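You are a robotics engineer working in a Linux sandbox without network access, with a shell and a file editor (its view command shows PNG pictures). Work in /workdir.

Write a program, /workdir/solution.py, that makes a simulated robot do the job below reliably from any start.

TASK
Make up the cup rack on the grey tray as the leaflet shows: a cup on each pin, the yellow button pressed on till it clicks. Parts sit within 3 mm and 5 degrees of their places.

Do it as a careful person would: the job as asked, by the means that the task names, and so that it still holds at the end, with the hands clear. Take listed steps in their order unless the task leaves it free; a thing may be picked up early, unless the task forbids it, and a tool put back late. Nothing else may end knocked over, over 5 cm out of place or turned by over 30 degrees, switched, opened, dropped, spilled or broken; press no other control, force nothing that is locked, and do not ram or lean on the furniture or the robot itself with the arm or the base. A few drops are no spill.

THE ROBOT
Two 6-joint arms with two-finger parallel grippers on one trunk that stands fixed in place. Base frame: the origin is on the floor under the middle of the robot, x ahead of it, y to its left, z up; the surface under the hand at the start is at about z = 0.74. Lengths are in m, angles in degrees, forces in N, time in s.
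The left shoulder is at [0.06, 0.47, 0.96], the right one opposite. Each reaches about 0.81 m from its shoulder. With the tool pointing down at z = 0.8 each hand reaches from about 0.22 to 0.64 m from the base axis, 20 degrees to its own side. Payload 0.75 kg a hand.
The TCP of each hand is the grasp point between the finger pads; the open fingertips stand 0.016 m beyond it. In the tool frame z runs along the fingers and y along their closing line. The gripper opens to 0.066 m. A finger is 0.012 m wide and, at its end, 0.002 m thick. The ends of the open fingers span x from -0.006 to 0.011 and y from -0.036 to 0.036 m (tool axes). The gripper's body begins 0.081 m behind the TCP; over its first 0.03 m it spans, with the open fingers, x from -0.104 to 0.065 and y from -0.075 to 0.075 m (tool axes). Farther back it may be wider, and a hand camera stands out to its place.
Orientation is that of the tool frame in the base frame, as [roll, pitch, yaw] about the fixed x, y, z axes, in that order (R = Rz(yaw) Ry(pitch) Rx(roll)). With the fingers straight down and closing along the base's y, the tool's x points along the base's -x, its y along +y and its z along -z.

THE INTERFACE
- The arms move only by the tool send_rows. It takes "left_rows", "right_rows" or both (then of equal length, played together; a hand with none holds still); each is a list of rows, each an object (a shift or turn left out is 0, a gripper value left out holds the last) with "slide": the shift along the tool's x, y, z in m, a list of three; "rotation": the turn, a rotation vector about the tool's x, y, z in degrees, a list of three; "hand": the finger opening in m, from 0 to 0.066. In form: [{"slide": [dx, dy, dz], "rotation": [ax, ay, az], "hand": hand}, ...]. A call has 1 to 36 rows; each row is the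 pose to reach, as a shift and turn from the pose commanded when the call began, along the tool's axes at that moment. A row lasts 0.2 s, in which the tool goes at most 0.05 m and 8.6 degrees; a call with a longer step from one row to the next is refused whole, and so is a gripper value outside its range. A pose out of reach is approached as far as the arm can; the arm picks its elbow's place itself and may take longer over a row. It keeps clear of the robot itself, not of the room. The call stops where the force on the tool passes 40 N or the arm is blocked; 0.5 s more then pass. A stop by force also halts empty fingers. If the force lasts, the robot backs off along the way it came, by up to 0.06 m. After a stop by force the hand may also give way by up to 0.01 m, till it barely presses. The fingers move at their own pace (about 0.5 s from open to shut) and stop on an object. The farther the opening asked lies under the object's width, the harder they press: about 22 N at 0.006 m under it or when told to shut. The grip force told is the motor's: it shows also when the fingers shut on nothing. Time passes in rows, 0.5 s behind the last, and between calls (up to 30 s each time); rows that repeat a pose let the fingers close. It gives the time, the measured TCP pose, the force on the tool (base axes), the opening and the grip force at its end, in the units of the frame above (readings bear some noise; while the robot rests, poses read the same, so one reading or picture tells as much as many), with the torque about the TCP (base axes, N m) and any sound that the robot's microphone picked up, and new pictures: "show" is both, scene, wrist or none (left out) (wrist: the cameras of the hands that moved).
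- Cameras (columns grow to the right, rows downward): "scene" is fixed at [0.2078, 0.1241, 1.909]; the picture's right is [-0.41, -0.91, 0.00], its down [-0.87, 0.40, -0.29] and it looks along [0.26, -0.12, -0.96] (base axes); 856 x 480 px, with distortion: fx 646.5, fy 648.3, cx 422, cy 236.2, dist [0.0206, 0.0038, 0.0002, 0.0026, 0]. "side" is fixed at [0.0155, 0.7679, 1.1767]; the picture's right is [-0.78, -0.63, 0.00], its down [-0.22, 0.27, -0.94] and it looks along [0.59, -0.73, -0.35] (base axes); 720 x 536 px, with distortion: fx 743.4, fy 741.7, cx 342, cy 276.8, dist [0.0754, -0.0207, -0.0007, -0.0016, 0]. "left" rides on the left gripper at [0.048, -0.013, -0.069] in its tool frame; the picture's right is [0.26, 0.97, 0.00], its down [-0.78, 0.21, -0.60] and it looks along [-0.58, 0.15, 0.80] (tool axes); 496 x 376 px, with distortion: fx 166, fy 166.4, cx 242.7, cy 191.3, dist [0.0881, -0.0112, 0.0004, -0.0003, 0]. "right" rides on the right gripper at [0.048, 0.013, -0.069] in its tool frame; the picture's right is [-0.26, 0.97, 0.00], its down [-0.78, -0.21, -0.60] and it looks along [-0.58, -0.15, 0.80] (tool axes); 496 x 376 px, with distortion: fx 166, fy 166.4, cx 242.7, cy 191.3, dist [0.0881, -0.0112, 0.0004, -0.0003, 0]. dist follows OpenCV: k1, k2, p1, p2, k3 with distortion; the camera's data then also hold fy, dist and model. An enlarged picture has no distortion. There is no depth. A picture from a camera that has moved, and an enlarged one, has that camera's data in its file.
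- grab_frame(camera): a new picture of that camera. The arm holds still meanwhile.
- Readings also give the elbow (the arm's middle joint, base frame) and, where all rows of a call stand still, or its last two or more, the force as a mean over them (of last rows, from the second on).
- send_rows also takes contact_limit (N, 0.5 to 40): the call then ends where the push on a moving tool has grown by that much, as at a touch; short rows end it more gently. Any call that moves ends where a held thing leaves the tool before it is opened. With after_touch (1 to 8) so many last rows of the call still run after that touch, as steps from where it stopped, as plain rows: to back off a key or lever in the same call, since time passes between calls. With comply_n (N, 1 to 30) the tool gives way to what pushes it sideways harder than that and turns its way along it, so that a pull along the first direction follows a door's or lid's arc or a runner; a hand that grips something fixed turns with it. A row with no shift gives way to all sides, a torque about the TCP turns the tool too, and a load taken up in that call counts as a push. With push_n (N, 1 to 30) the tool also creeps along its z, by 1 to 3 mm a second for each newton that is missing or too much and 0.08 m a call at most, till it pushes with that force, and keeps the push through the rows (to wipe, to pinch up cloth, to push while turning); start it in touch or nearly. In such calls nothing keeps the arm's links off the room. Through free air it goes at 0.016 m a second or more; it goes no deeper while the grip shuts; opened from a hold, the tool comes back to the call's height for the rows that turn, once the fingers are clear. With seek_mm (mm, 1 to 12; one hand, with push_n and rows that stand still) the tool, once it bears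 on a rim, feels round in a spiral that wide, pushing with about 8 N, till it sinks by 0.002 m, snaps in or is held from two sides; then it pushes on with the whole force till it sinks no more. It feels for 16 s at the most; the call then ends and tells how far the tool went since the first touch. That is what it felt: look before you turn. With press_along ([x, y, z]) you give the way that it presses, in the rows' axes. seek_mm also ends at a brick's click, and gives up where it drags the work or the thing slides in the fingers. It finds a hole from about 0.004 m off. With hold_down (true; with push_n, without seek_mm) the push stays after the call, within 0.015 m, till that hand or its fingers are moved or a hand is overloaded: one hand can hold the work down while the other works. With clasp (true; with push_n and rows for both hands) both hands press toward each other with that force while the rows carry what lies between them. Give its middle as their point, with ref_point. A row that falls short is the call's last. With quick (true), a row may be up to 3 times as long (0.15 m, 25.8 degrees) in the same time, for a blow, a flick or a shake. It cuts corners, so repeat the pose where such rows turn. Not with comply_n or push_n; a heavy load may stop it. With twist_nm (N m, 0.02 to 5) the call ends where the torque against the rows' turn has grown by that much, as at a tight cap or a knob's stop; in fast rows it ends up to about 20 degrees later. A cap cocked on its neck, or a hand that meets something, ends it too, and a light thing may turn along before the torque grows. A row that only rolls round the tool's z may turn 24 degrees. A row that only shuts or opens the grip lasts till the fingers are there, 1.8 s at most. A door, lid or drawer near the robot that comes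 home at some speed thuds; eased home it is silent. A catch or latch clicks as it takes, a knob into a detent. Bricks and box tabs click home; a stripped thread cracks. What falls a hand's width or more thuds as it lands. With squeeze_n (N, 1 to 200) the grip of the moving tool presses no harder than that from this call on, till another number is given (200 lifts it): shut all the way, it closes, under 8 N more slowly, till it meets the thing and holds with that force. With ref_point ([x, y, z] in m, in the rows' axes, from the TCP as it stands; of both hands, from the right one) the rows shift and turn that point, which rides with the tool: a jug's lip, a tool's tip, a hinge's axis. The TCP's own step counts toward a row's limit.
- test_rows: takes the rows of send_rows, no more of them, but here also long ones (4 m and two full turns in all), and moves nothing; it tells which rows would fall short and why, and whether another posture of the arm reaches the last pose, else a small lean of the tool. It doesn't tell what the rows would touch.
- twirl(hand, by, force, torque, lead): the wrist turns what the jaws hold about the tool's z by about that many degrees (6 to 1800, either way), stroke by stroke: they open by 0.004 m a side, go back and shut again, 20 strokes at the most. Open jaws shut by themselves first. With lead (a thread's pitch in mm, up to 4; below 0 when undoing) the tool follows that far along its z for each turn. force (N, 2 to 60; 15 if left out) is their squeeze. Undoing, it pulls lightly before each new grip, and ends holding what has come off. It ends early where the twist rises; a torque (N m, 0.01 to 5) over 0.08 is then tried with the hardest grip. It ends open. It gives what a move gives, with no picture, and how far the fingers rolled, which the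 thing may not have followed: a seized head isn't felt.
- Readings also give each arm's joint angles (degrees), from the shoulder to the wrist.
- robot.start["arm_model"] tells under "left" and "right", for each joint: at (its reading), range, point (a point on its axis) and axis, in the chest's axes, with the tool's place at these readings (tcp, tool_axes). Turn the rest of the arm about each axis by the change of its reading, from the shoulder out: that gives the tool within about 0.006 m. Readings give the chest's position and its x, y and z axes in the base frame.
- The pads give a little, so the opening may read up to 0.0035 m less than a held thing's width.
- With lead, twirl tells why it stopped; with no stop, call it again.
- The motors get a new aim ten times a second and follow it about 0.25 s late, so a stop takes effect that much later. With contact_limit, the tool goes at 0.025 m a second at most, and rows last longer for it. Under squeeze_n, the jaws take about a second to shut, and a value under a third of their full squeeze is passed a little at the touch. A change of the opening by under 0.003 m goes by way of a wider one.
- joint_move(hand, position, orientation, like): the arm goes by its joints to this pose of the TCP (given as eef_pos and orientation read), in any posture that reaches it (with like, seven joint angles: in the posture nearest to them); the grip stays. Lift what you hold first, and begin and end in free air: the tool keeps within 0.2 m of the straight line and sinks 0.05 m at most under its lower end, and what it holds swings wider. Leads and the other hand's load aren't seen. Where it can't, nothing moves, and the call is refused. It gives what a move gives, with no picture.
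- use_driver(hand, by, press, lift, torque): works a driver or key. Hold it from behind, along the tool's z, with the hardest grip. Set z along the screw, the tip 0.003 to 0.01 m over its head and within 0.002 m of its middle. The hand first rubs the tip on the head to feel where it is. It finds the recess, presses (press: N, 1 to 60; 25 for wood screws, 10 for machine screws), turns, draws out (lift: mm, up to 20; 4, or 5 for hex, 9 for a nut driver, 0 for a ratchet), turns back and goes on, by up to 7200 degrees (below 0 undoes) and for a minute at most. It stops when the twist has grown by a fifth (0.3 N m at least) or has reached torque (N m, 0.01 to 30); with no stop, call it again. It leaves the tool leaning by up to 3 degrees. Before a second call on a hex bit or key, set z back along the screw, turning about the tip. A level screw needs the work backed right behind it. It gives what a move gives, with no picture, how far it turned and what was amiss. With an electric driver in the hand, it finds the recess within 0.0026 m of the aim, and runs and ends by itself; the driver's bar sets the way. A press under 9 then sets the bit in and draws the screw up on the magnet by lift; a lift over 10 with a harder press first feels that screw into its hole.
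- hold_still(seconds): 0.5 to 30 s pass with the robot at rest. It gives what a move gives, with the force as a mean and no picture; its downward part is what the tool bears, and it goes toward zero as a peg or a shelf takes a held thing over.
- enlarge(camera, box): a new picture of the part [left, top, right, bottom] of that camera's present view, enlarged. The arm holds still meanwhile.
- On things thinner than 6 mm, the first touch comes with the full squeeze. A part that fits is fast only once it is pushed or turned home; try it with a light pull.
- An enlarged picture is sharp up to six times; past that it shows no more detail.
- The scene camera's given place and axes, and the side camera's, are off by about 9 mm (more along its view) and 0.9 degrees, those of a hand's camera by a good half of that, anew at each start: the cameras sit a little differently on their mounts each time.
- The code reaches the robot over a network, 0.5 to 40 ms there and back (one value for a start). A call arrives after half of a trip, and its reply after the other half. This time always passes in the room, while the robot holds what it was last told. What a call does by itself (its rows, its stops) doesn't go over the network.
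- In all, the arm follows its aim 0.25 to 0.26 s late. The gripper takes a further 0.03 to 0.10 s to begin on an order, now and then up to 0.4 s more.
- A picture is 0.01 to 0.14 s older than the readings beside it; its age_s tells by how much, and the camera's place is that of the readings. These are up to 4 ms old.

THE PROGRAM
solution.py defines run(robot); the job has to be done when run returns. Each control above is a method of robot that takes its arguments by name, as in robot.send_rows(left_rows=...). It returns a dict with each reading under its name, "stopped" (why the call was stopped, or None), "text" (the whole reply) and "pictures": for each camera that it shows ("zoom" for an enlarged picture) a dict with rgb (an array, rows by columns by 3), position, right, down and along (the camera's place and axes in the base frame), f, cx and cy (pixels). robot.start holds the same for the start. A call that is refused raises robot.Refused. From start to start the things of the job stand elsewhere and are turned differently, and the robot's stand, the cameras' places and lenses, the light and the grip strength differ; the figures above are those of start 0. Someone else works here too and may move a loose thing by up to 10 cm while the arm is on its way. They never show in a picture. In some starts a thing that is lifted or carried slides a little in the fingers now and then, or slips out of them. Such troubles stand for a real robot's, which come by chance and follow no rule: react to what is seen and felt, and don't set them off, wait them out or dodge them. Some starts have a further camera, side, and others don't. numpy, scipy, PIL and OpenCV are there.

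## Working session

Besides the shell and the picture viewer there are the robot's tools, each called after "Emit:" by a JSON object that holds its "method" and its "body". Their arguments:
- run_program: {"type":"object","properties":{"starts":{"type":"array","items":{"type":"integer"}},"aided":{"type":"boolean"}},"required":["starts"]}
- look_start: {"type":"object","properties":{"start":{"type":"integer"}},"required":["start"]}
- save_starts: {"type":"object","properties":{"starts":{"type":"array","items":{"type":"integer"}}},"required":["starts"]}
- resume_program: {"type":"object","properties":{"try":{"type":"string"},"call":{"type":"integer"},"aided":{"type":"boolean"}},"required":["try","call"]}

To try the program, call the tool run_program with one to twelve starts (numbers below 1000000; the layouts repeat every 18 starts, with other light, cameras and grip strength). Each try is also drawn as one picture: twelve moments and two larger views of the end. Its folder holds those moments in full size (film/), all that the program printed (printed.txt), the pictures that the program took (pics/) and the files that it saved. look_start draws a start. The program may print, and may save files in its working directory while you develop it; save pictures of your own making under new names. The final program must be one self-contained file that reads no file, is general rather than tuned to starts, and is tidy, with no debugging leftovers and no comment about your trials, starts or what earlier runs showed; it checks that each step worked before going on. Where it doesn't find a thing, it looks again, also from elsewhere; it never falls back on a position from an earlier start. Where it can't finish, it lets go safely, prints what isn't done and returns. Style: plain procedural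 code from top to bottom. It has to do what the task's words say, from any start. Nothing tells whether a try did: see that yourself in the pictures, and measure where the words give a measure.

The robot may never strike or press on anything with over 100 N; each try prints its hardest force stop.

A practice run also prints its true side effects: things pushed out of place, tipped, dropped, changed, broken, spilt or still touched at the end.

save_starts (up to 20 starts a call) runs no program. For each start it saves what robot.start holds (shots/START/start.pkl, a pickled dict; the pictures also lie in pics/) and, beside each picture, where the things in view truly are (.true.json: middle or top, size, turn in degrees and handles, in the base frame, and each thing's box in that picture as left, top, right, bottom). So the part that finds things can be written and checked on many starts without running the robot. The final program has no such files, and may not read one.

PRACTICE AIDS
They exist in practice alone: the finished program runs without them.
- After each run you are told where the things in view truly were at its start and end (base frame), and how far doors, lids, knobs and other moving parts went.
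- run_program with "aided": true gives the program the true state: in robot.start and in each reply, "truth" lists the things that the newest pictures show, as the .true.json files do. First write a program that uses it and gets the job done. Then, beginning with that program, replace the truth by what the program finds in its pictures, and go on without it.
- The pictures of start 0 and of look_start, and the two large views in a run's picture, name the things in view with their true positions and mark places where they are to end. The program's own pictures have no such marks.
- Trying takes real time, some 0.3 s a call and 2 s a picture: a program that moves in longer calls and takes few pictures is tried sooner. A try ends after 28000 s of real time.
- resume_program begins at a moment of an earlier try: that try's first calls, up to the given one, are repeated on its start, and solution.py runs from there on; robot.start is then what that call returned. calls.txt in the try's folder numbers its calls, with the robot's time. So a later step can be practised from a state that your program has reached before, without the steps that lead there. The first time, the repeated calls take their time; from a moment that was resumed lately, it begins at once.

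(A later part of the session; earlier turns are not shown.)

View /workdir/dev/a.png

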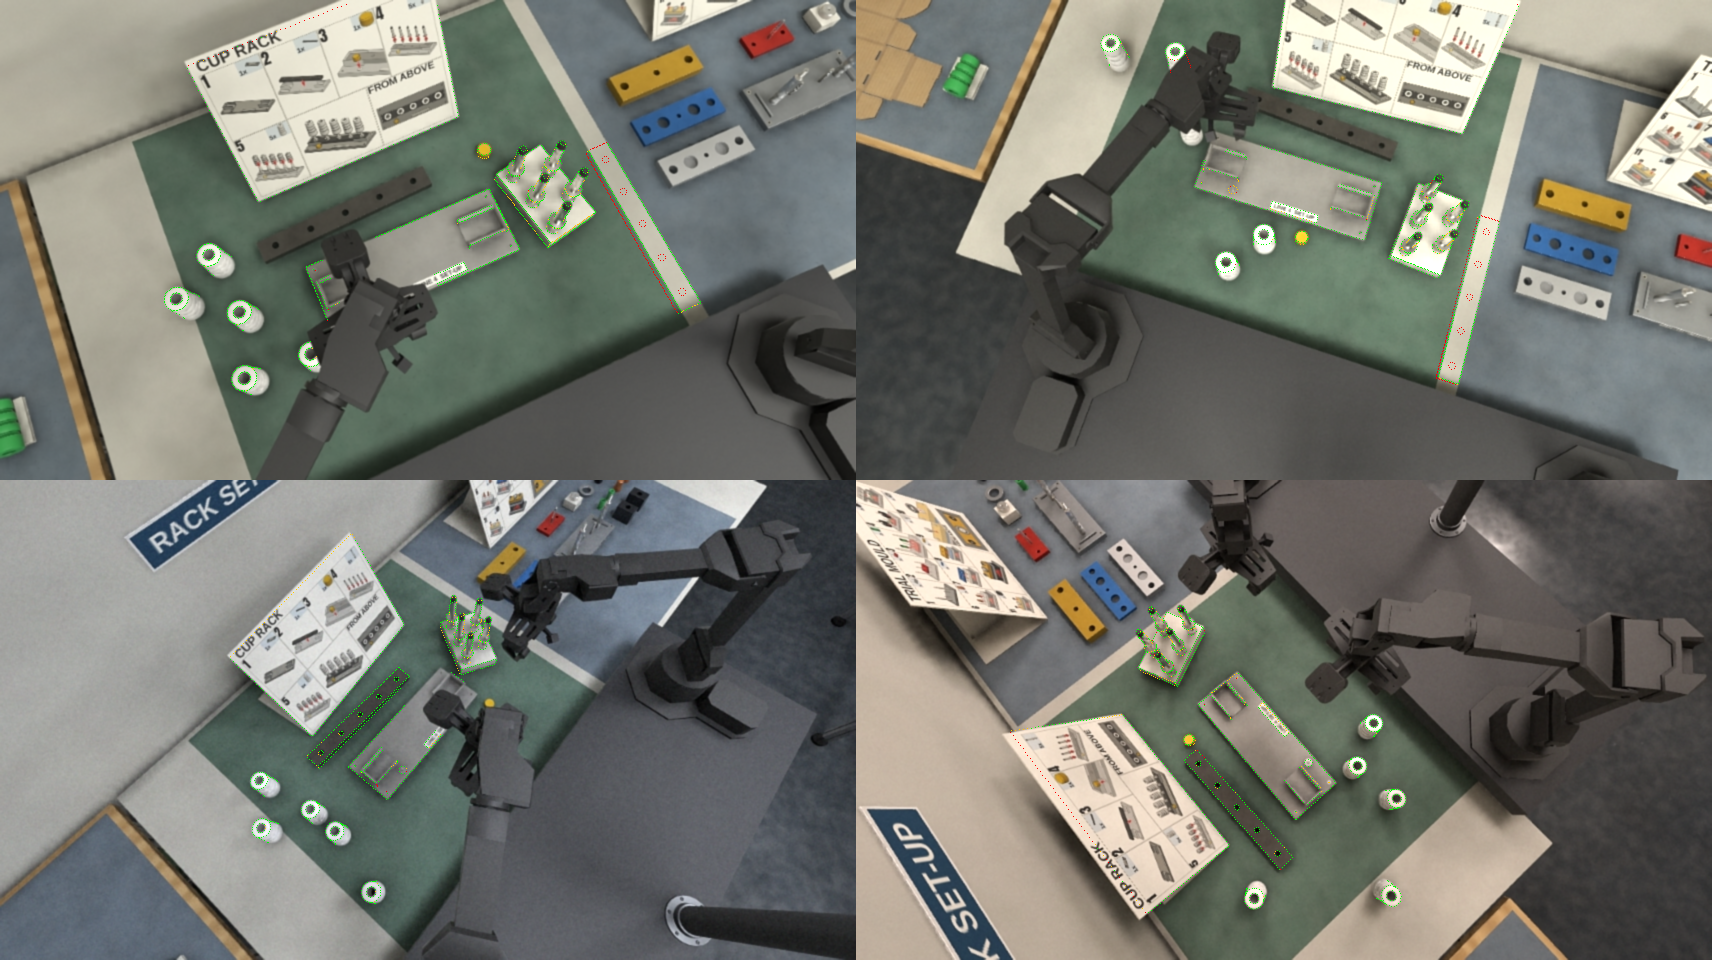

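```bash
cd /workdir && wc -l src/*.py dev/*.py && cat src/a_geometry.py src/b_shapes.py
```

```text
    84 src/a_geometry.py
   164 src/b_shapes.py
   329 src/c_fit.py
   218 src/d_arms.py
    73 src/e_look.py
   269 src/g_plan.py
   178 src/h_handle.py
   101 src/i_survey.py
    30 dev/ba.py
     6 dev/build.py
    26 dev/dbg.py
    45 dev/explib.py
    51 dev/harness.py
    12 dev/mont.py
    10 dev/plot.py
    24 dev/prof.py
    25 dev/t1.py
    14 dev/t10.py
    24 dev/t11.py
    20 dev/t12.py
    11 dev/t13.py
     9 dev/t14.py
    14 dev/t15.py
    22 dev/t16.py
    21 dev/t2.py
    32 dev/t3.py
    46 dev/t4.py
    22 dev/t5.py
    30 dev/t6.py
     9 dev/t7.py
    23 dev/t8.py
    14 dev/t9.py
    16 dev/x1.py
    33 dev/x2.py
    22 dev/x3.py
    33 dev/x4.py
    16 dev/xlib.py
  2076 total
"""Makes up the cup rack: bar into the tray, button onto its stud, five pins, five cups.

Every part is found by fitting the edges of its shape to the pictures. Lengths are in metres
and angles in degrees, but the shapes of the parts are written down in millimetres.
"""
from operator import itemgetter

import cv2
import numpy as np
from scipy.linalg import block_diag
from scipy.spatial import ConvexHull
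from scipy.spatial.transform import Rotation

MM = 0.001
TABLE = 0.74
UP = np.array([0.0, 0.0, 1.0])
HANDS = ("left", "right")
RANDOM = np.random.default_rng(0)


# ---------------------------------------------------------------- poses

def pose(place=(0, 0, 0), axes=np.eye(3)):
    """A 4 x 4 pose, or a stack of them."""
    out = np.zeros(np.broadcast_shapes(np.shape(place)[:-1], np.shape(axes)[:-2]) + (4, 4))
    out[..., :3, :3], out[..., :3, 3], out[..., 3, 3] = axes, place, 1
    return out


def turn(order, *angles):
    angles = np.stack(np.broadcast_arrays(*angles), -1)
    turns = Rotation.from_euler(order, angles.reshape(-1, len(order)), degrees=True)
    return turns.as_matrix().reshape(angles.shape[:-1] + (3, 3))


def inverse(frame):
    return np.linalg.inv(frame)


def carry(frame, points):
    """Points of a frame in the frame's parent; a stack of frames gives a stack of point sets."""
    place = frame[:3, 3] if frame.ndim == 2 else frame[..., None, :3, 3]
    return np.asarray(points) @ frame[..., :3, :3].swapaxes(-1, -2) + place


def shifted(frame, shift):
    return pose(frame[..., :3, 3] + shift, frame[..., :3, :3])


def raised(frame, height):
    return shifted(frame, height * UP)


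def twist(step):
    """The pose for a shift and a rotation vector in radians."""
    axes = Rotation.from_rotvec(step[..., 3:].reshape(-1, 3)).as_matrix()
    return pose(step[..., :3], axes.reshape(step.shape[:-1] + (3, 3)))


def untwist(frame):
    turns = Rotation.from_matrix(frame[..., :3, :3].reshape(-1, 3, 3)).as_rotvec()
    return np.concatenate([frame[..., :3, 3], turns.reshape(frame.shape[:-2] + (3,))], -1)


def length(vectors):
    return np.linalg.norm(vectors, axis=-1)


def unit(vectors):
    return vectors / (length(vectors)[..., None] + 1e-12)


def tilt(frame):
    return np.degrees(np.arccos(np.clip(frame[2, 2], -1, 1)))


def heading(vector):
    return np.degrees(np.arctan2(vector[1], vector[0]))


def wrapped(angle):
    return (angle + 180) % 360 - 180


# ---------------------------------------------------------------- shapes
# A shape has solids (convex, they hide things and are kept clear of) and edges. A row of the
# edges holds: point, direction, the normals of the two faces that meet there, the direction
# of the brighter side (zero where that depends on the light), weight and sample spacing.

def solid(corners):
    corners = np.asarray(corners, float) * MM
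    hull = ConvexHull(corners)
    middle = (corners.min(0) + corners.max(0)) / 2
    return {"planes": np.unique(hull.equations.round(6), axis=0), "corners": corners[hull.vertices],
            "middle": middle, "radius": length(corners - middle).max()}


def box(xs, ys, zs):
    return solid([(x, y, z) for x in xs for y in ys for z in zs])


def ring(count):
    angles = (np.arange(count) + 0.5) * 2 * np.pi / count
    return np.c_[np.cos(angles), np.sin(angles), np.zeros(count)]


def drum(*profile):
    return solid(np.vstack([radius * ring(16) + z * UP for radius, z in profile]))


def edge_rows(points, *columns):
    count = len(points)
    return np.hstack([points] + [np.broadcast_to(column, (count, np.shape(column)[-1])) for column in columns])


def line(start, end, face, other=None, bright=(0, 0, 0), weight=1.0, spacing=3.0):
    start, end = np.array(start, float), np.array(end, float)
    count = max(2, round(length(end - start) / spacing))
    points = start + (np.arange(count)[:, None] + 0.5) / count * (end - start)
    return edge_rows(points * MM, unit(end - start), face, face if other is None else other, bright,
                     [weight], [length(end - start) / count * MM])


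def circle(middle, radius, face=(0, 1), other=(0, 1), bright=(0, 0), weight=1.0, count=32):
    """A level circle; the faces and the brighter side are given as (outward, upward)."""
    out = ring(count)
    return edge_rows((np.array(middle) + radius * out) * MM, np.cross(UP, out),
                     *[unit(a * out + b * UP) for a, b in (face, other, bright)],
                     [weight], [2 * np.pi * radius / count * MM])


def block_edges(half_x, half_y, height, contrast, foot_weight):
    rows = []
    for normal, along, reach, half in (((1, 0, 0), (0, 1, 0), half_x, half_y), ((0, 1, 0), (1, 0, 0), half_y, half_x)):
        for sign in (1, -1):
            out, run = sign * np.array(normal), half * np.array(along)
            top = out * reach + height * UP
            rows.append(line(top - run, top + run, UP, out, bright=-out if contrast > 0 else (0, 0, 0)))
            rows.append(line(out * reach - run, out * reach + run, out, bright=-contrast * (out - UP),
                             weight=foot_weight))
    for x in (1, -1):
        for y in (1, -1):
            rows.append(line((x * half_x, y * half_y, 0), (x * half_x, y * half_y, height), (x, 0, 0), (0, y, 0),
                             weight=0.5))
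    return rows


def shape(solids, edges, flanks=(), contrast=0):
    """Flanks are the (radius, z, radius, z) of round faces, whose outlines depend on the view."""
    edges = np.vstack(list(edges) + [np.zeros((0, 17))])
    return {"solids": solids, "edges": edges[edges[:, 15] > 0], "flanks": flanks, "contrast": contrast}


def tray_shape():
    solids = [box((-65, 65), (-185, 185), (0, 15.6))]
    edges = block_edges(64.5, 184.5, 15.5, 1, 0)
    edges = [rows * np.r_[np.ones(15), 0.5, 1] for rows in edges]
    label = [(-60, -80, 16.3), (-44, -80, 16.3), (-44, 20, 16.3), (-60, 20, 16.3)]
    for start, end in zip(label, label[1:] + label[:1]):
        edges.append(line(start, end, UP, bright=np.cross(UP, unit(np.subtract(end, start))), spacing=2))
    for y in (1, -1):
        solids.append(box((-26, 26), (y * 100, y * 176), (16, 20)))
        solids.append(solid([(x, y * b, z) for x in (-26, 26)
                             for b, z in ((176, 16), (176, 42), (174, 42), (171, 38), (171, 16))]))
        edges.append(line((-26, y * 176, 42), (26, y * 176, 42), UP, (0, y, 0), spacing=2))
        for x in (1, -1):
            solids.append(solid([(x * a, y * b, z) for b in (100, 171)
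                                 for a, z in ((26, 16), (26, 42), (24, 42), (21, 38), (21, 16))]))
            edges.append(line((x * 26, y * 100, 42), (x * 26, y * 171, 42), UP, (x, 0, 0), spacing=2))
            edges.append(line((x * 21, y * 100, 38), (x * 21, y * 171, 38), (-x, 0, 0), bright=UP, weight=0.5))
            for b in (100, 176):
                edges.append(line((x * 26, y * b, 17), (x * 26, y * b, 41), (x, 0, 0), (0, y * np.sign(b - 150), 0),
                                  spacing=2))
            edges.append(circle((x * 52.5, y * 172.5, 16.8), 1.7, bright=(1, 0), weight=2, count=8))
    edges.append(circle((*STUD, 18), 9, weight=0.5))
    return shape(solids, edges)


def bar_shape():
    holes = [circle((0, y, 18), 6.4, bright=(1, 0)) for y in HOLES]
    return shape([box((-20, 20), (-170, 170), (0, 18))], block_edges(20, 170, 18, -1, 0.15) + holes)


def block_shape():
    return shape([box((-52, 52), (-82, 82), (0, 30))], block_edges(52, 82, 30, 1, 0.6))


def pin_shape():
    solids = [drum((6, 0), (6, 54)), drum((12.5, 17), (12.5, 23), (11.5, 24)), drum((15, 54), (15, 58)),
              drum((8, 58), (8, 131), (7, 139), (4.8, 143))]
    edges = [circle((0, 0, 131), 8, (1, 0), (1, 0), (0, -1), weight=2),
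             circle((0, 0, 143), 4.8, (0, 1), (1, 0.55), count=16),
             circle((0, 0, 58), 15, (0, 1), (1, 0), count=48), circle((0, 0, 54), 15, (1, 0), (0, -1), count=48),
             circle((0, 0, 17), 12.5, (1, 0), (0, -1), count=40)]
    flanks = [(8, 60, 8, 130), (8, 131, 7, 139), (7, 139, 4.8, 143), (6, 26, 6, 46), (12.5, 17, 12.5, 23),
              (15, 54, 15, 58)]
    return shape(solids, edges, flanks)


def cup_shape():
    bands = [(20.1, 68.5, 19.9, 88), (21, 50, 20.6, 61), (21.7, 32.5, 21.4, 43), (22.9, 4, 22.6, 25)]
    solids = [drum((19.8, 88), (22.5, 4), (21, 0))]
    edges = [circle((0, 0, 88), 19.9, (0, 1), (1, 0), (-1, 1), count=48),
             circle((0, 0, 88), 9.9, bright=(1, 0), count=24)]
    return shape(solids, edges, bands, contrast=1)


def button_shape():
    return shape([drum((13, 0), (13, 14), (11.5, 16))],
                 [circle((0, 0, 0), 13, (1, 0), (1, 0), count=40), circle((0, 0, 15.5), 12.3, (0, 1), (1, 1), count=40)],
                 [(13, 0, 13, 14)])


def leaflet_shape():
    corners = np.array([(0, -210, 1), (0, 210, 1), (142, 210, 262), (142, -210, 262)])
    face = np.array([-0.87, 0, 0.5])
    edges = [line(start, end, face, bright=np.cross(unit(end - start), face), weight=0.3 if start[0] + end[0] > 200 else 1,
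                  spacing=8) for start, end in zip(corners, np.roll(corners, -1, 0))]
    return shape([solid([*corners, (170, -210, 0), (170, 210, 0)])], edges)


def finger_shape(side):
    """One finger in the tool's axes, with the plane of its pad at y = 0."""
    def section(back, front, inner, outer, z):
        return [(x, side * y, z) for x in (back, front) for y in (inner, outer)]
    knuckle = section(-22.4, 23.2, 6.2, 27.7, -50)
    edges = [line((8.3, side * 2.8, 16), (17.8, side * 18.8, -26), (1, 0, 0), bright=(0, side, 0), spacing=1),
             line((-1.5, side * 0.9, 16), (-15, side * 4.3, -26), (0, -side, 0), bright=(-1, 0, 0), spacing=1),
             line((-1.5, side * 0.9, 16), (8.3, side * 0.9, 16), (0, -side, 0), bright=UP, spacing=0.5)]
    return shape([solid(section(-1.5, 8.3, 0.9, 2.8, 16) + knuckle), solid(knuckle + section(-22, 22, 8, 30, -80))],
                 edges)


def palm_shape(side):
    return shape([box((-21, 21), (-78, 78), (-110, -79)), box((-32, 32), (-78, 78), (-112, -102)),
                  box((-42, 22), (-25, 25), (-215, -110)), box((-125, -40), (-30, 30), (-152, -103)),
                  box((20, 68), (-13 * side - 13, -13 * side + 13), (-101, -75))], [])


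HOLES = (-140, -70, 0, 70, 140)
STUD = (-46.2, 105)
SOCKETS = ((30, -60), (30, 0), (30, 60), (-30, -30), (-30, 30))
SHAPES = {"tray": tray_shape(), "bar": bar_shape(), "block": block_shape(), "pin": pin_shape(),
          "cup": cup_shape(), "button": button_shape(), "finger+": finger_shape(1), "finger-": finger_shape(-1),
          "left": palm_shape(1), "right": palm_shape(-1), "leaflet": leaflet_shape(),
          "stand": shape([box((-300, 180), (-620, 620), (0, 100))], [])}
```

```bash
cd /workdir && cat src/c_fit.py
```

```text
# ---------------------------------------------------------------- fitting shapes to pictures
# BODIES holds everything that has a pose: parts, hands, fingers and cameras. A body's pose
# is given in the frame of its parent, or in the room's if it has none.

BODIES = {}


def add_body(name, kind, frame, parent=None):
    BODIES[name] = {"kind": kind, "pose": frame, "parent": parent}


def lineage(name):
    return [] if name is None else [name] + lineage(BODIES[name]["parent"])


def where(name):
    body = BODIES[name]
    return body["pose"] if body["parent"] is None else where(body["parent"]) @ body["pose"]


def attach(name, parent, frame=None):
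    """Lets a body ride on another, from the pose in the room that it has or is given."""
    frame = where(name) if frame is None else frame
    BODIES[name].update(parent=parent, pose=frame if parent is None else inverse(where(parent)) @ frame)


def with_riders(name):
    return [other for other in BODIES if name in lineage(other)]


def named(kind):
    return [name for name, body in BODIES.items() if body["kind"] == kind]


def camera_pose(picture):
    left, _, right = np.linalg.svd(np.c_[picture["right"], picture["down"], picture["along"]])
    return pose(picture["position"], left @ right)


def make_view(picture, camera):
    """A picture made ready for fitting; camera names the body that took it."""
    image = cv2.GaussianBlur(picture["rgb"].astype(np.float32), (0, 0), 0.7)
    image *= 110 / max(np.percentile(image, 80), 25)
    return {"image": image, "camera": camera, "size": np.array(image.shape[1::-1]),
            "f": np.array([picture["f"], picture.get("fy", picture["f"])]),
            "centre": np.array([picture["cx"], picture["cy"]]), "dist": picture.get("dist", np.zeros(5))}


def project(view, points):
    """Pixels of points given in the camera's frame; far outside for those that it cannot see."""
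    flat = points[..., :2] / np.maximum(points[..., 2:], 1e-4)
    x, y = flat[..., 0], flat[..., 1]
    r2 = np.minimum(x * x + y * y, 4.0)
    k1, k2, p1, p2, k3 = view["dist"]
    bent = flat * (1 + r2 * (k1 + r2 * (k2 + r2 * k3)))[..., None]
    bent += np.stack([2 * p1 * x * y + p2 * (r2 + 2 * x * x), p1 * (r2 + 2 * y * y) + 2 * p2 * x * y], -1) \
        * (r2 < 4.0)[..., None]
    return np.clip(bent * view["f"] + view["centre"], -9999, 9999)


def in_picture(view, pixels, border=3):
    return ((pixels > border) & (pixels < view["size"] - 1 - border)).all(-1)


def colours(image, pixels):
    flat = pixels.reshape(-1, 2).astype(np.float32)
    flat = np.vstack([flat, np.zeros((-len(flat) % 512, 2), np.float32)]).reshape(-1, 512, 2)
    found = cv2.remap(image, flat, None, cv2.INTER_LINEAR, borderMode=cv2.BORDER_REPLICATE)
    return found.reshape(-1, *image.shape[2:])[:pixels.size // 2].reshape(pixels.shape[:-1] + image.shape[2:])


def edges_seen_from(kind, eye):
    """The edges of a shape that face an eye, outlines included, in the shape's frame."""
    form = SHAPES[kind]
    rows = [form["edges"]]
    reach = max(length(eye[:2]), 1e-6)
    for r0, z0, r1, z1 in form["flanks"]:
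        slope = (r0 - r1) / (z1 - z0)
        cosine = (r0 * MM - slope * (eye[2] - z0 * MM)) / reach
        if abs(cosine) < 0.95:
            for sign in (1, -1):
                angle = np.arctan2(eye[1], eye[0]) + sign * np.arccos(cosine)
                out = np.array([np.cos(angle), np.sin(angle), 0])
                rows.append(line(r0 * out + z0 * UP, r1 * out + z1 * UP, unit(eye), bright=-form["contrast"] * out,
                                 spacing=2))
    rows = np.vstack(rows)
    toward = unit(eye - rows[:, :3])
    return rows[np.maximum((toward * rows[:, 6:9]).sum(1), (toward * rows[:, 9:12]).sum(1)) > 0.08]


def hidden(camera, points, owner):
    """Which points of the room lie behind some body, or within a hair of the outline of another."""
    out = np.zeros(len(points), bool)
    eye = where(camera)[:3, 3]
    for name, body in BODIES.items():
        if body["kind"] not in SHAPES or name == BODIES[camera]["parent"]:
            continue
        into = inverse(where(name))
        start = carry(into, eye)
        rays = carry(into, points) - start
        span = length(rays)
        grow = -0.4 * MM if name == owner else 1.5 * MM if name[:4] in ("left", "righ") else 0.3 * MM
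        short = 1 - (0 if name == owner else 2.5 * MM) / span
        for part in SHAPES[body["kind"]]["solids"]:
            along = np.clip(rays @ (part["middle"] - start) / span ** 2, 0, 1)
            near = np.flatnonzero(~out & (length(start + along[:, None] * rays - part["middle"])
                                          < part["radius"] + 2 * MM))
            if len(near) == 0:
                continue
            planes = part["planes"]
            rate = rays[near] @ planes[:, :3].T
            rate[rate == 0] = 1e-12
            cross = (grow - planes[:, 3] - planes[:, :3] @ start) / rate
            enter = np.where(rate < 0, cross, 0).max(1)
            leave = np.where(rate > 0, cross, 1).min(1)
            out[near] = enter < np.minimum(leave, short[near])
    return out


def samples(view, name):
    """The edge rows of a body that a view should show, thinned to one in about three pixels."""
    frame, camera = where(name), where(view["camera"])
    rows = edges_seen_from(BODIES[name]["kind"], carry(inverse(frame), camera[:3, 3]))
    into = inverse(camera) @ frame
    pixels = project(view, carry(into, rows[:, :3]))
    apart = length(project(view, carry(into, rows[:, :3] + rows[:, 3:6] * rows[:, 16:])) - pixels)
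    stride = np.clip(np.floor(3 / (apart + 1e-6)), 1, 4)
    rows[:, 15] *= np.minimum(apart * stride / 3, 1.5)
    rows = rows[in_picture(view, pixels) & (np.arange(len(rows)) % stride == 0)]
    return rows[~hidden(view["camera"], carry(frame, rows[:, :3]), name)]


def in_image(view, into, rows):
    """Camera points, pixels, unit normals and the side that should be brighter, for edge rows."""
    points = carry(into, rows[:, :3])
    pixels = project(view, points)
    along = unit(project(view, points + 2e-4 * rows[:, 3:6] @ into[:3, :3].T) - pixels)
    normals = np.c_[-along[:, 1], along[:, 0]]
    brighter = project(view, points + 2e-4 * rows[:, 12:15] @ into[:3, :3].T) - pixels
    return points, pixels, normals, np.sign((brighter * normals).sum(1))


def find_edges(view, pixels, normals, signs, reach):
    """How far along each normal the likeliest edge lies, and how clear it is (0 to 1)."""
    count = int(np.ceil(reach * 1.5)) + 2
    steps = np.arange(-count, count + 1)
    along = np.c_[normals[:, 1], -normals[:, 0]]
    grid = pixels[:, None] + steps[:, None] * normals[:, None]
    profile = sum(colours(view["image"], grid + side * along[:, None]) for side in (-1, 0, 1)) / 3
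    slope = (profile[:, 2:] - profile[:, :-2]) / 2
    strength = length(slope) / np.sqrt(3) * np.sqrt(60 / (profile[:, 1:-1].mean(2) + 10))
    inner = strength[:, 1:-1]
    peak = (inner >= strength[:, :-2]) & (inner > strength[:, 2:])
    peak &= slope[:, 1:-1].sum(2) * signs[:, None] >= 0
    clear = np.clip(inner - 0.7, 0, None)
    clear = peak * clear / (clear + 2.5)
    best = (clear * np.exp(-0.5 * (steps[2:-2] / reach) ** 2)).argmax(1)
    index = np.arange(len(best))
    before, at, after = (strength[index, best + k] for k in range(3))
    offset = steps[2:-2][best] + np.clip(0.5 * (before - after) / np.minimum(before - 2 * at + after, -1e-6), -1, 1)
    return offset, clear[index, best] * in_picture(view, pixels + offset[:, None] * normals, 2)


def slack(shift, angle):
    """How far a pose may be off, as a covariance: mm and degrees, one figure or one for each axis."""
    return np.diag((np.r_[np.broadcast_to(shift, 3) * MM, np.radians(np.broadcast_to(angle, 3))] + 1e-6) ** 2)


def slack_about(name, frame, spread):
    """A body's slack, where it is known for shifts and turns in another frame of the room."""
    local = inverse(frame) @ where(name)
    back = local[:3, :3].T
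    change = np.block([[back, back @ np.cross(np.eye(3), local[:3, 3]).T], [np.zeros((3, 3)), back]])
    return change @ spread @ change.T


def edge_terms(view, name, rows, target, normals, free):
    """The pixel errors of a body's edges and how they change with the poses of the free bodies."""
    camera = where(view["camera"])
    room = carry(where(name), rows[:, :3])
    points = carry(inverse(camera), room)
    pull = normals * view["f"] / points[:, 2:]
    pull = np.c_[pull, -(pull * points[:, :2]).sum(1) / points[:, 2]] @ camera[:3, :3].T
    jacobian = np.zeros((len(rows), 6 * len(free)))
    for k, body in enumerate(free):
        sign = (body in lineage(name)) - (body in lineage(view["camera"]))
        if sign:
            frame = where(body)
            jacobian[:, 6 * k:6 * k + 6] = sign * np.c_[pull @ frame[:3, :3],
                                                        np.cross(room - frame[:3, 3], pull) @ frame[:3, :3]]
    return ((project(view, points) - target) * normals).sum(1), jacobian


def fit(views, names, free, reaches=(4, 3, 2, 1.5, 1.5), anchors=None):
    """Moves the free bodies, within their slack, till the edges of the named ones match the views.

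    Gives for each named body the weight of its edges that should show and the share that was found,
    and the slack that remains for the first free body.
    """
    anchors = {name: (anchors or {}).get(name, BODIES[name]["pose"]) for name in free}
    hessian = stiffness = np.linalg.inv(block_diag(*free.values())) if free else np.eye(6)
    for number, reach in enumerate(reaches):
        if number % 3 == 0:
            sets = [(view, name, samples(view, name)) for view in views for name in names]
            sets = [entry for entry in sets if len(entry[2])]
        found = []
        for view, name, rows in sets:
            _, pixels, normals, signs = in_image(view, inverse(where(view["camera"])) @ where(name), rows)
            offset, clear = find_edges(view, pixels, normals, signs, reach)
            found.append((view, name, rows, pixels + offset[:, None] * normals, normals, clear))
        for _ in range(2 if free else 0):
            hessian = stiffness.copy()
            gradient = stiffness @ np.concatenate([untwist(inverse(anchors[n]) @ BODIES[n]["pose"]) for n in free])
            for view, name, rows, target, normals, clear in found:
                error, jacobian = edge_terms(view, name, rows, target, normals, free)
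                weight = 0.5 * rows[:, 15] * clear / (1 + (error / (0.6 * reach)) ** 2) ** 2 / max(0.5 * reach, 1)
                hessian += jacobian.T @ (jacobian * weight[:, None])
                gradient += jacobian.T @ (weight * error)
            for name, step in zip(free, np.linalg.solve(hessian, -gradient).reshape(-1, 6)):
                BODIES[name]["pose"] = BODIES[name]["pose"] @ twist(step)
    totals = {name: np.zeros(2) for name in names}
    for view, name, rows, target, normals, clear in found:
        error = edge_terms(view, name, rows, target, normals, {})[0]
        totals[name] += rows[:, 15].sum(), rows[:, 15] @ (np.minimum(2 * clear, 1) * np.exp(-(error / 1.3) ** 2))
    matches = {name: (shown, matched / max(shown, 1e-6)) for name, (shown, matched) in totals.items()}
    return matches, np.linalg.inv(hessian)[:6, :6]


def overall(matches):
    shown, share = np.reshape(list(matches.values()), (-1, 2)).T
    return np.sqrt(shown) @ share / (np.sqrt(shown).sum() + 0.2)


def edge_maps(view, blur):
    """For each of twelve directions, how near a clear edge lies that brightens that way."""
    if ("maps", blur) not in view:
        image = view["image"]
        across, down = (cv2.Sobel(image, -1, *order, scale=1 / 8) for order in ((1, 0), (0, 1)))
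        size = np.sqrt((across ** 2 + down ** 2).mean(2) * 60 / (image.mean(2) + 10))
        angle = np.arctan2(down.sum(2), across.sum(2))
        clear = np.clip(size - 0.9, 0, None)
        clear = clear / (clear + 2.5) * (size / (cv2.dilate(size, np.ones((3, 3))) + 1e-6)) ** 2
        disc = cv2.getStructuringElement(cv2.MORPH_ELLIPSE, (2 * blur - 1, 2 * blur - 1))
        maps = np.array([cv2.GaussianBlur(cv2.dilate(clear * np.clip(np.cos(angle - k * np.pi / 6), 0, 1) ** 8, disc),
                                          (0, 0), 0.5 * blur) for k in range(12)], np.float32)
        view["maps", blur] = np.concatenate([maps, np.maximum(maps, np.roll(maps, 6, 0))])
    return view["maps", blur]


def edge_scores(view, pixels, normals, signs, weights, blur):
    """The mean edge match of each set of pixels; the last axis but one runs along a set."""
    normals = normals * np.where(signs < 0, -1, 1)[..., None]
    layer = np.round(np.arctan2(normals[..., 1], normals[..., 0]) * 6 / np.pi).astype(int) % 12 + 12 * (signs == 0)
    spots = np.clip(np.round(pixels).astype(int), 0, view["size"] - 1)
    match = edge_maps(view, blur)[layer, spots[..., 1], spots[..., 0]] * in_picture(view, pixels, 1)
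    return (match * weights).sum(-1) / weights.sum(-1)


def search(view, names, body, spread, count, tries):
    """The likeliest distinct poses of a body that may be off by the given slack."""
    camera, frame = inverse(where(view["camera"])), where(body)
    sets = [(name, samples(view, name)) for name in names]
    seen = [in_image(view, camera @ where(name), rows) + (rows[:, 15],) for name, rows in sets if len(rows)]
    if not seen:
        return []
    columns = [np.concatenate(column) for column in zip(*seen)]
    points, first, normals, signs, weights = (column[::len(column) // 200 + 1] for column in columns)
    root = np.linalg.cholesky(spread).T

    def rate(steps, blur):
        moves = twist(steps @ root)
        moves = camera @ frame @ (inverse(moves) if body in lineage(view["camera"]) else moves) @ inverse(camera @ frame)
        pixels = project(view, carry(moves.astype(np.float32), points.astype(np.float32)))
        return edge_scores(view, pixels, normals, signs, weights, blur) - 0.002 * (steps ** 2).sum(1), pixels

    shift = np.median(length(rate(RANDOM.normal(size=(30, 6)), 2)[1] - first))
    blur = 2 if shift < 7 else 4
    steps = RANDOM.normal(size=(tries, 6)) * RANDOM.choice((0.6, 1, 1.5), (tries, 1))
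    scores, pixels = map(np.concatenate, zip(*[rate(part, blur) for part in np.array_split(steps, tries // 1000 + 1)]))
    seeds = []
    for _ in range(3 * count):
        top = scores.argmax()
        step = steps[top]
        scores[length(pixels[:, ::8] - pixels[top, ::8]).mean(1) < 1.5 * blur] = -1
        for size, sharp in ((0.4, blur), (0.2, 2), (0.1, 2)):
            near = step + np.vstack([np.zeros(6), size * RANDOM.normal(size=(120, 6))])
            rating, spots = rate(near, sharp)
            step = near[rating.argmax()]
        seeds.append((rating.max(), step, spots[rating.argmax()]))
    best = []
    for _, step, spots in sorted(seeds, key=lambda seed: -seed[0]):
        if all(length(spots - other).mean() > 2 for _, other in best):
            best.append((BODIES[body]["pose"] @ twist(step @ root), spots))
    return [frame for frame, _ in best[:count]]


def locate(views, names, free, enough=0.7, count=2, tries=2000, stray=None):
    """Like fit, but where that matches poorly, the first free body and a stray one are sought farther off."""
    anchors = {name: BODIES[name]["pose"] for name in free}
    first = next(iter(free))
    strays = [name for name in names if stray in lineage(name)]

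    def put(poses):
        for name, frame in poses.items():
            BODIES[name]["pose"] = frame

    def attempt(poses):
        put(poses)
        matches, left = fit(views, names, free, anchors=anchors)
        steps = {name: untwist(inverse(anchors[name]) @ BODIES[name]["pose"]) for name in (first, stray) if name in free}
        cost = sum(0.002 * step @ np.linalg.solve(free[name], step) for name, step in steps.items())
        return {"rating": overall(matches) - cost, "matches": matches, "left": left,
                "poses": {name: BODIES[name]["pose"] for name in free}}

    def seek(body, shown, poses):
        put(poses)
        return [attempt({**poses, body: seed}) for seed in search(views[0], shown, body, free[body], count, tries)]

    results = [attempt(anchors)]
    if results[0]["rating"] < enough:
        results += seek(first, names, anchors)
    if strays and overall({name: max(results, key=itemgetter("rating"))["matches"][name] for name in strays}) < 0.7:
        results.sort(key=lambda result: -overall({n: m for n, m in result["matches"].items() if n not in strays}))
        results += seek(stray, strays, {**results[0]["poses"], stray: anchors[stray]})
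    best = max(results, key=itemgetter("rating"))
    put(best["poses"])
    return best["matches"], best["left"]
```

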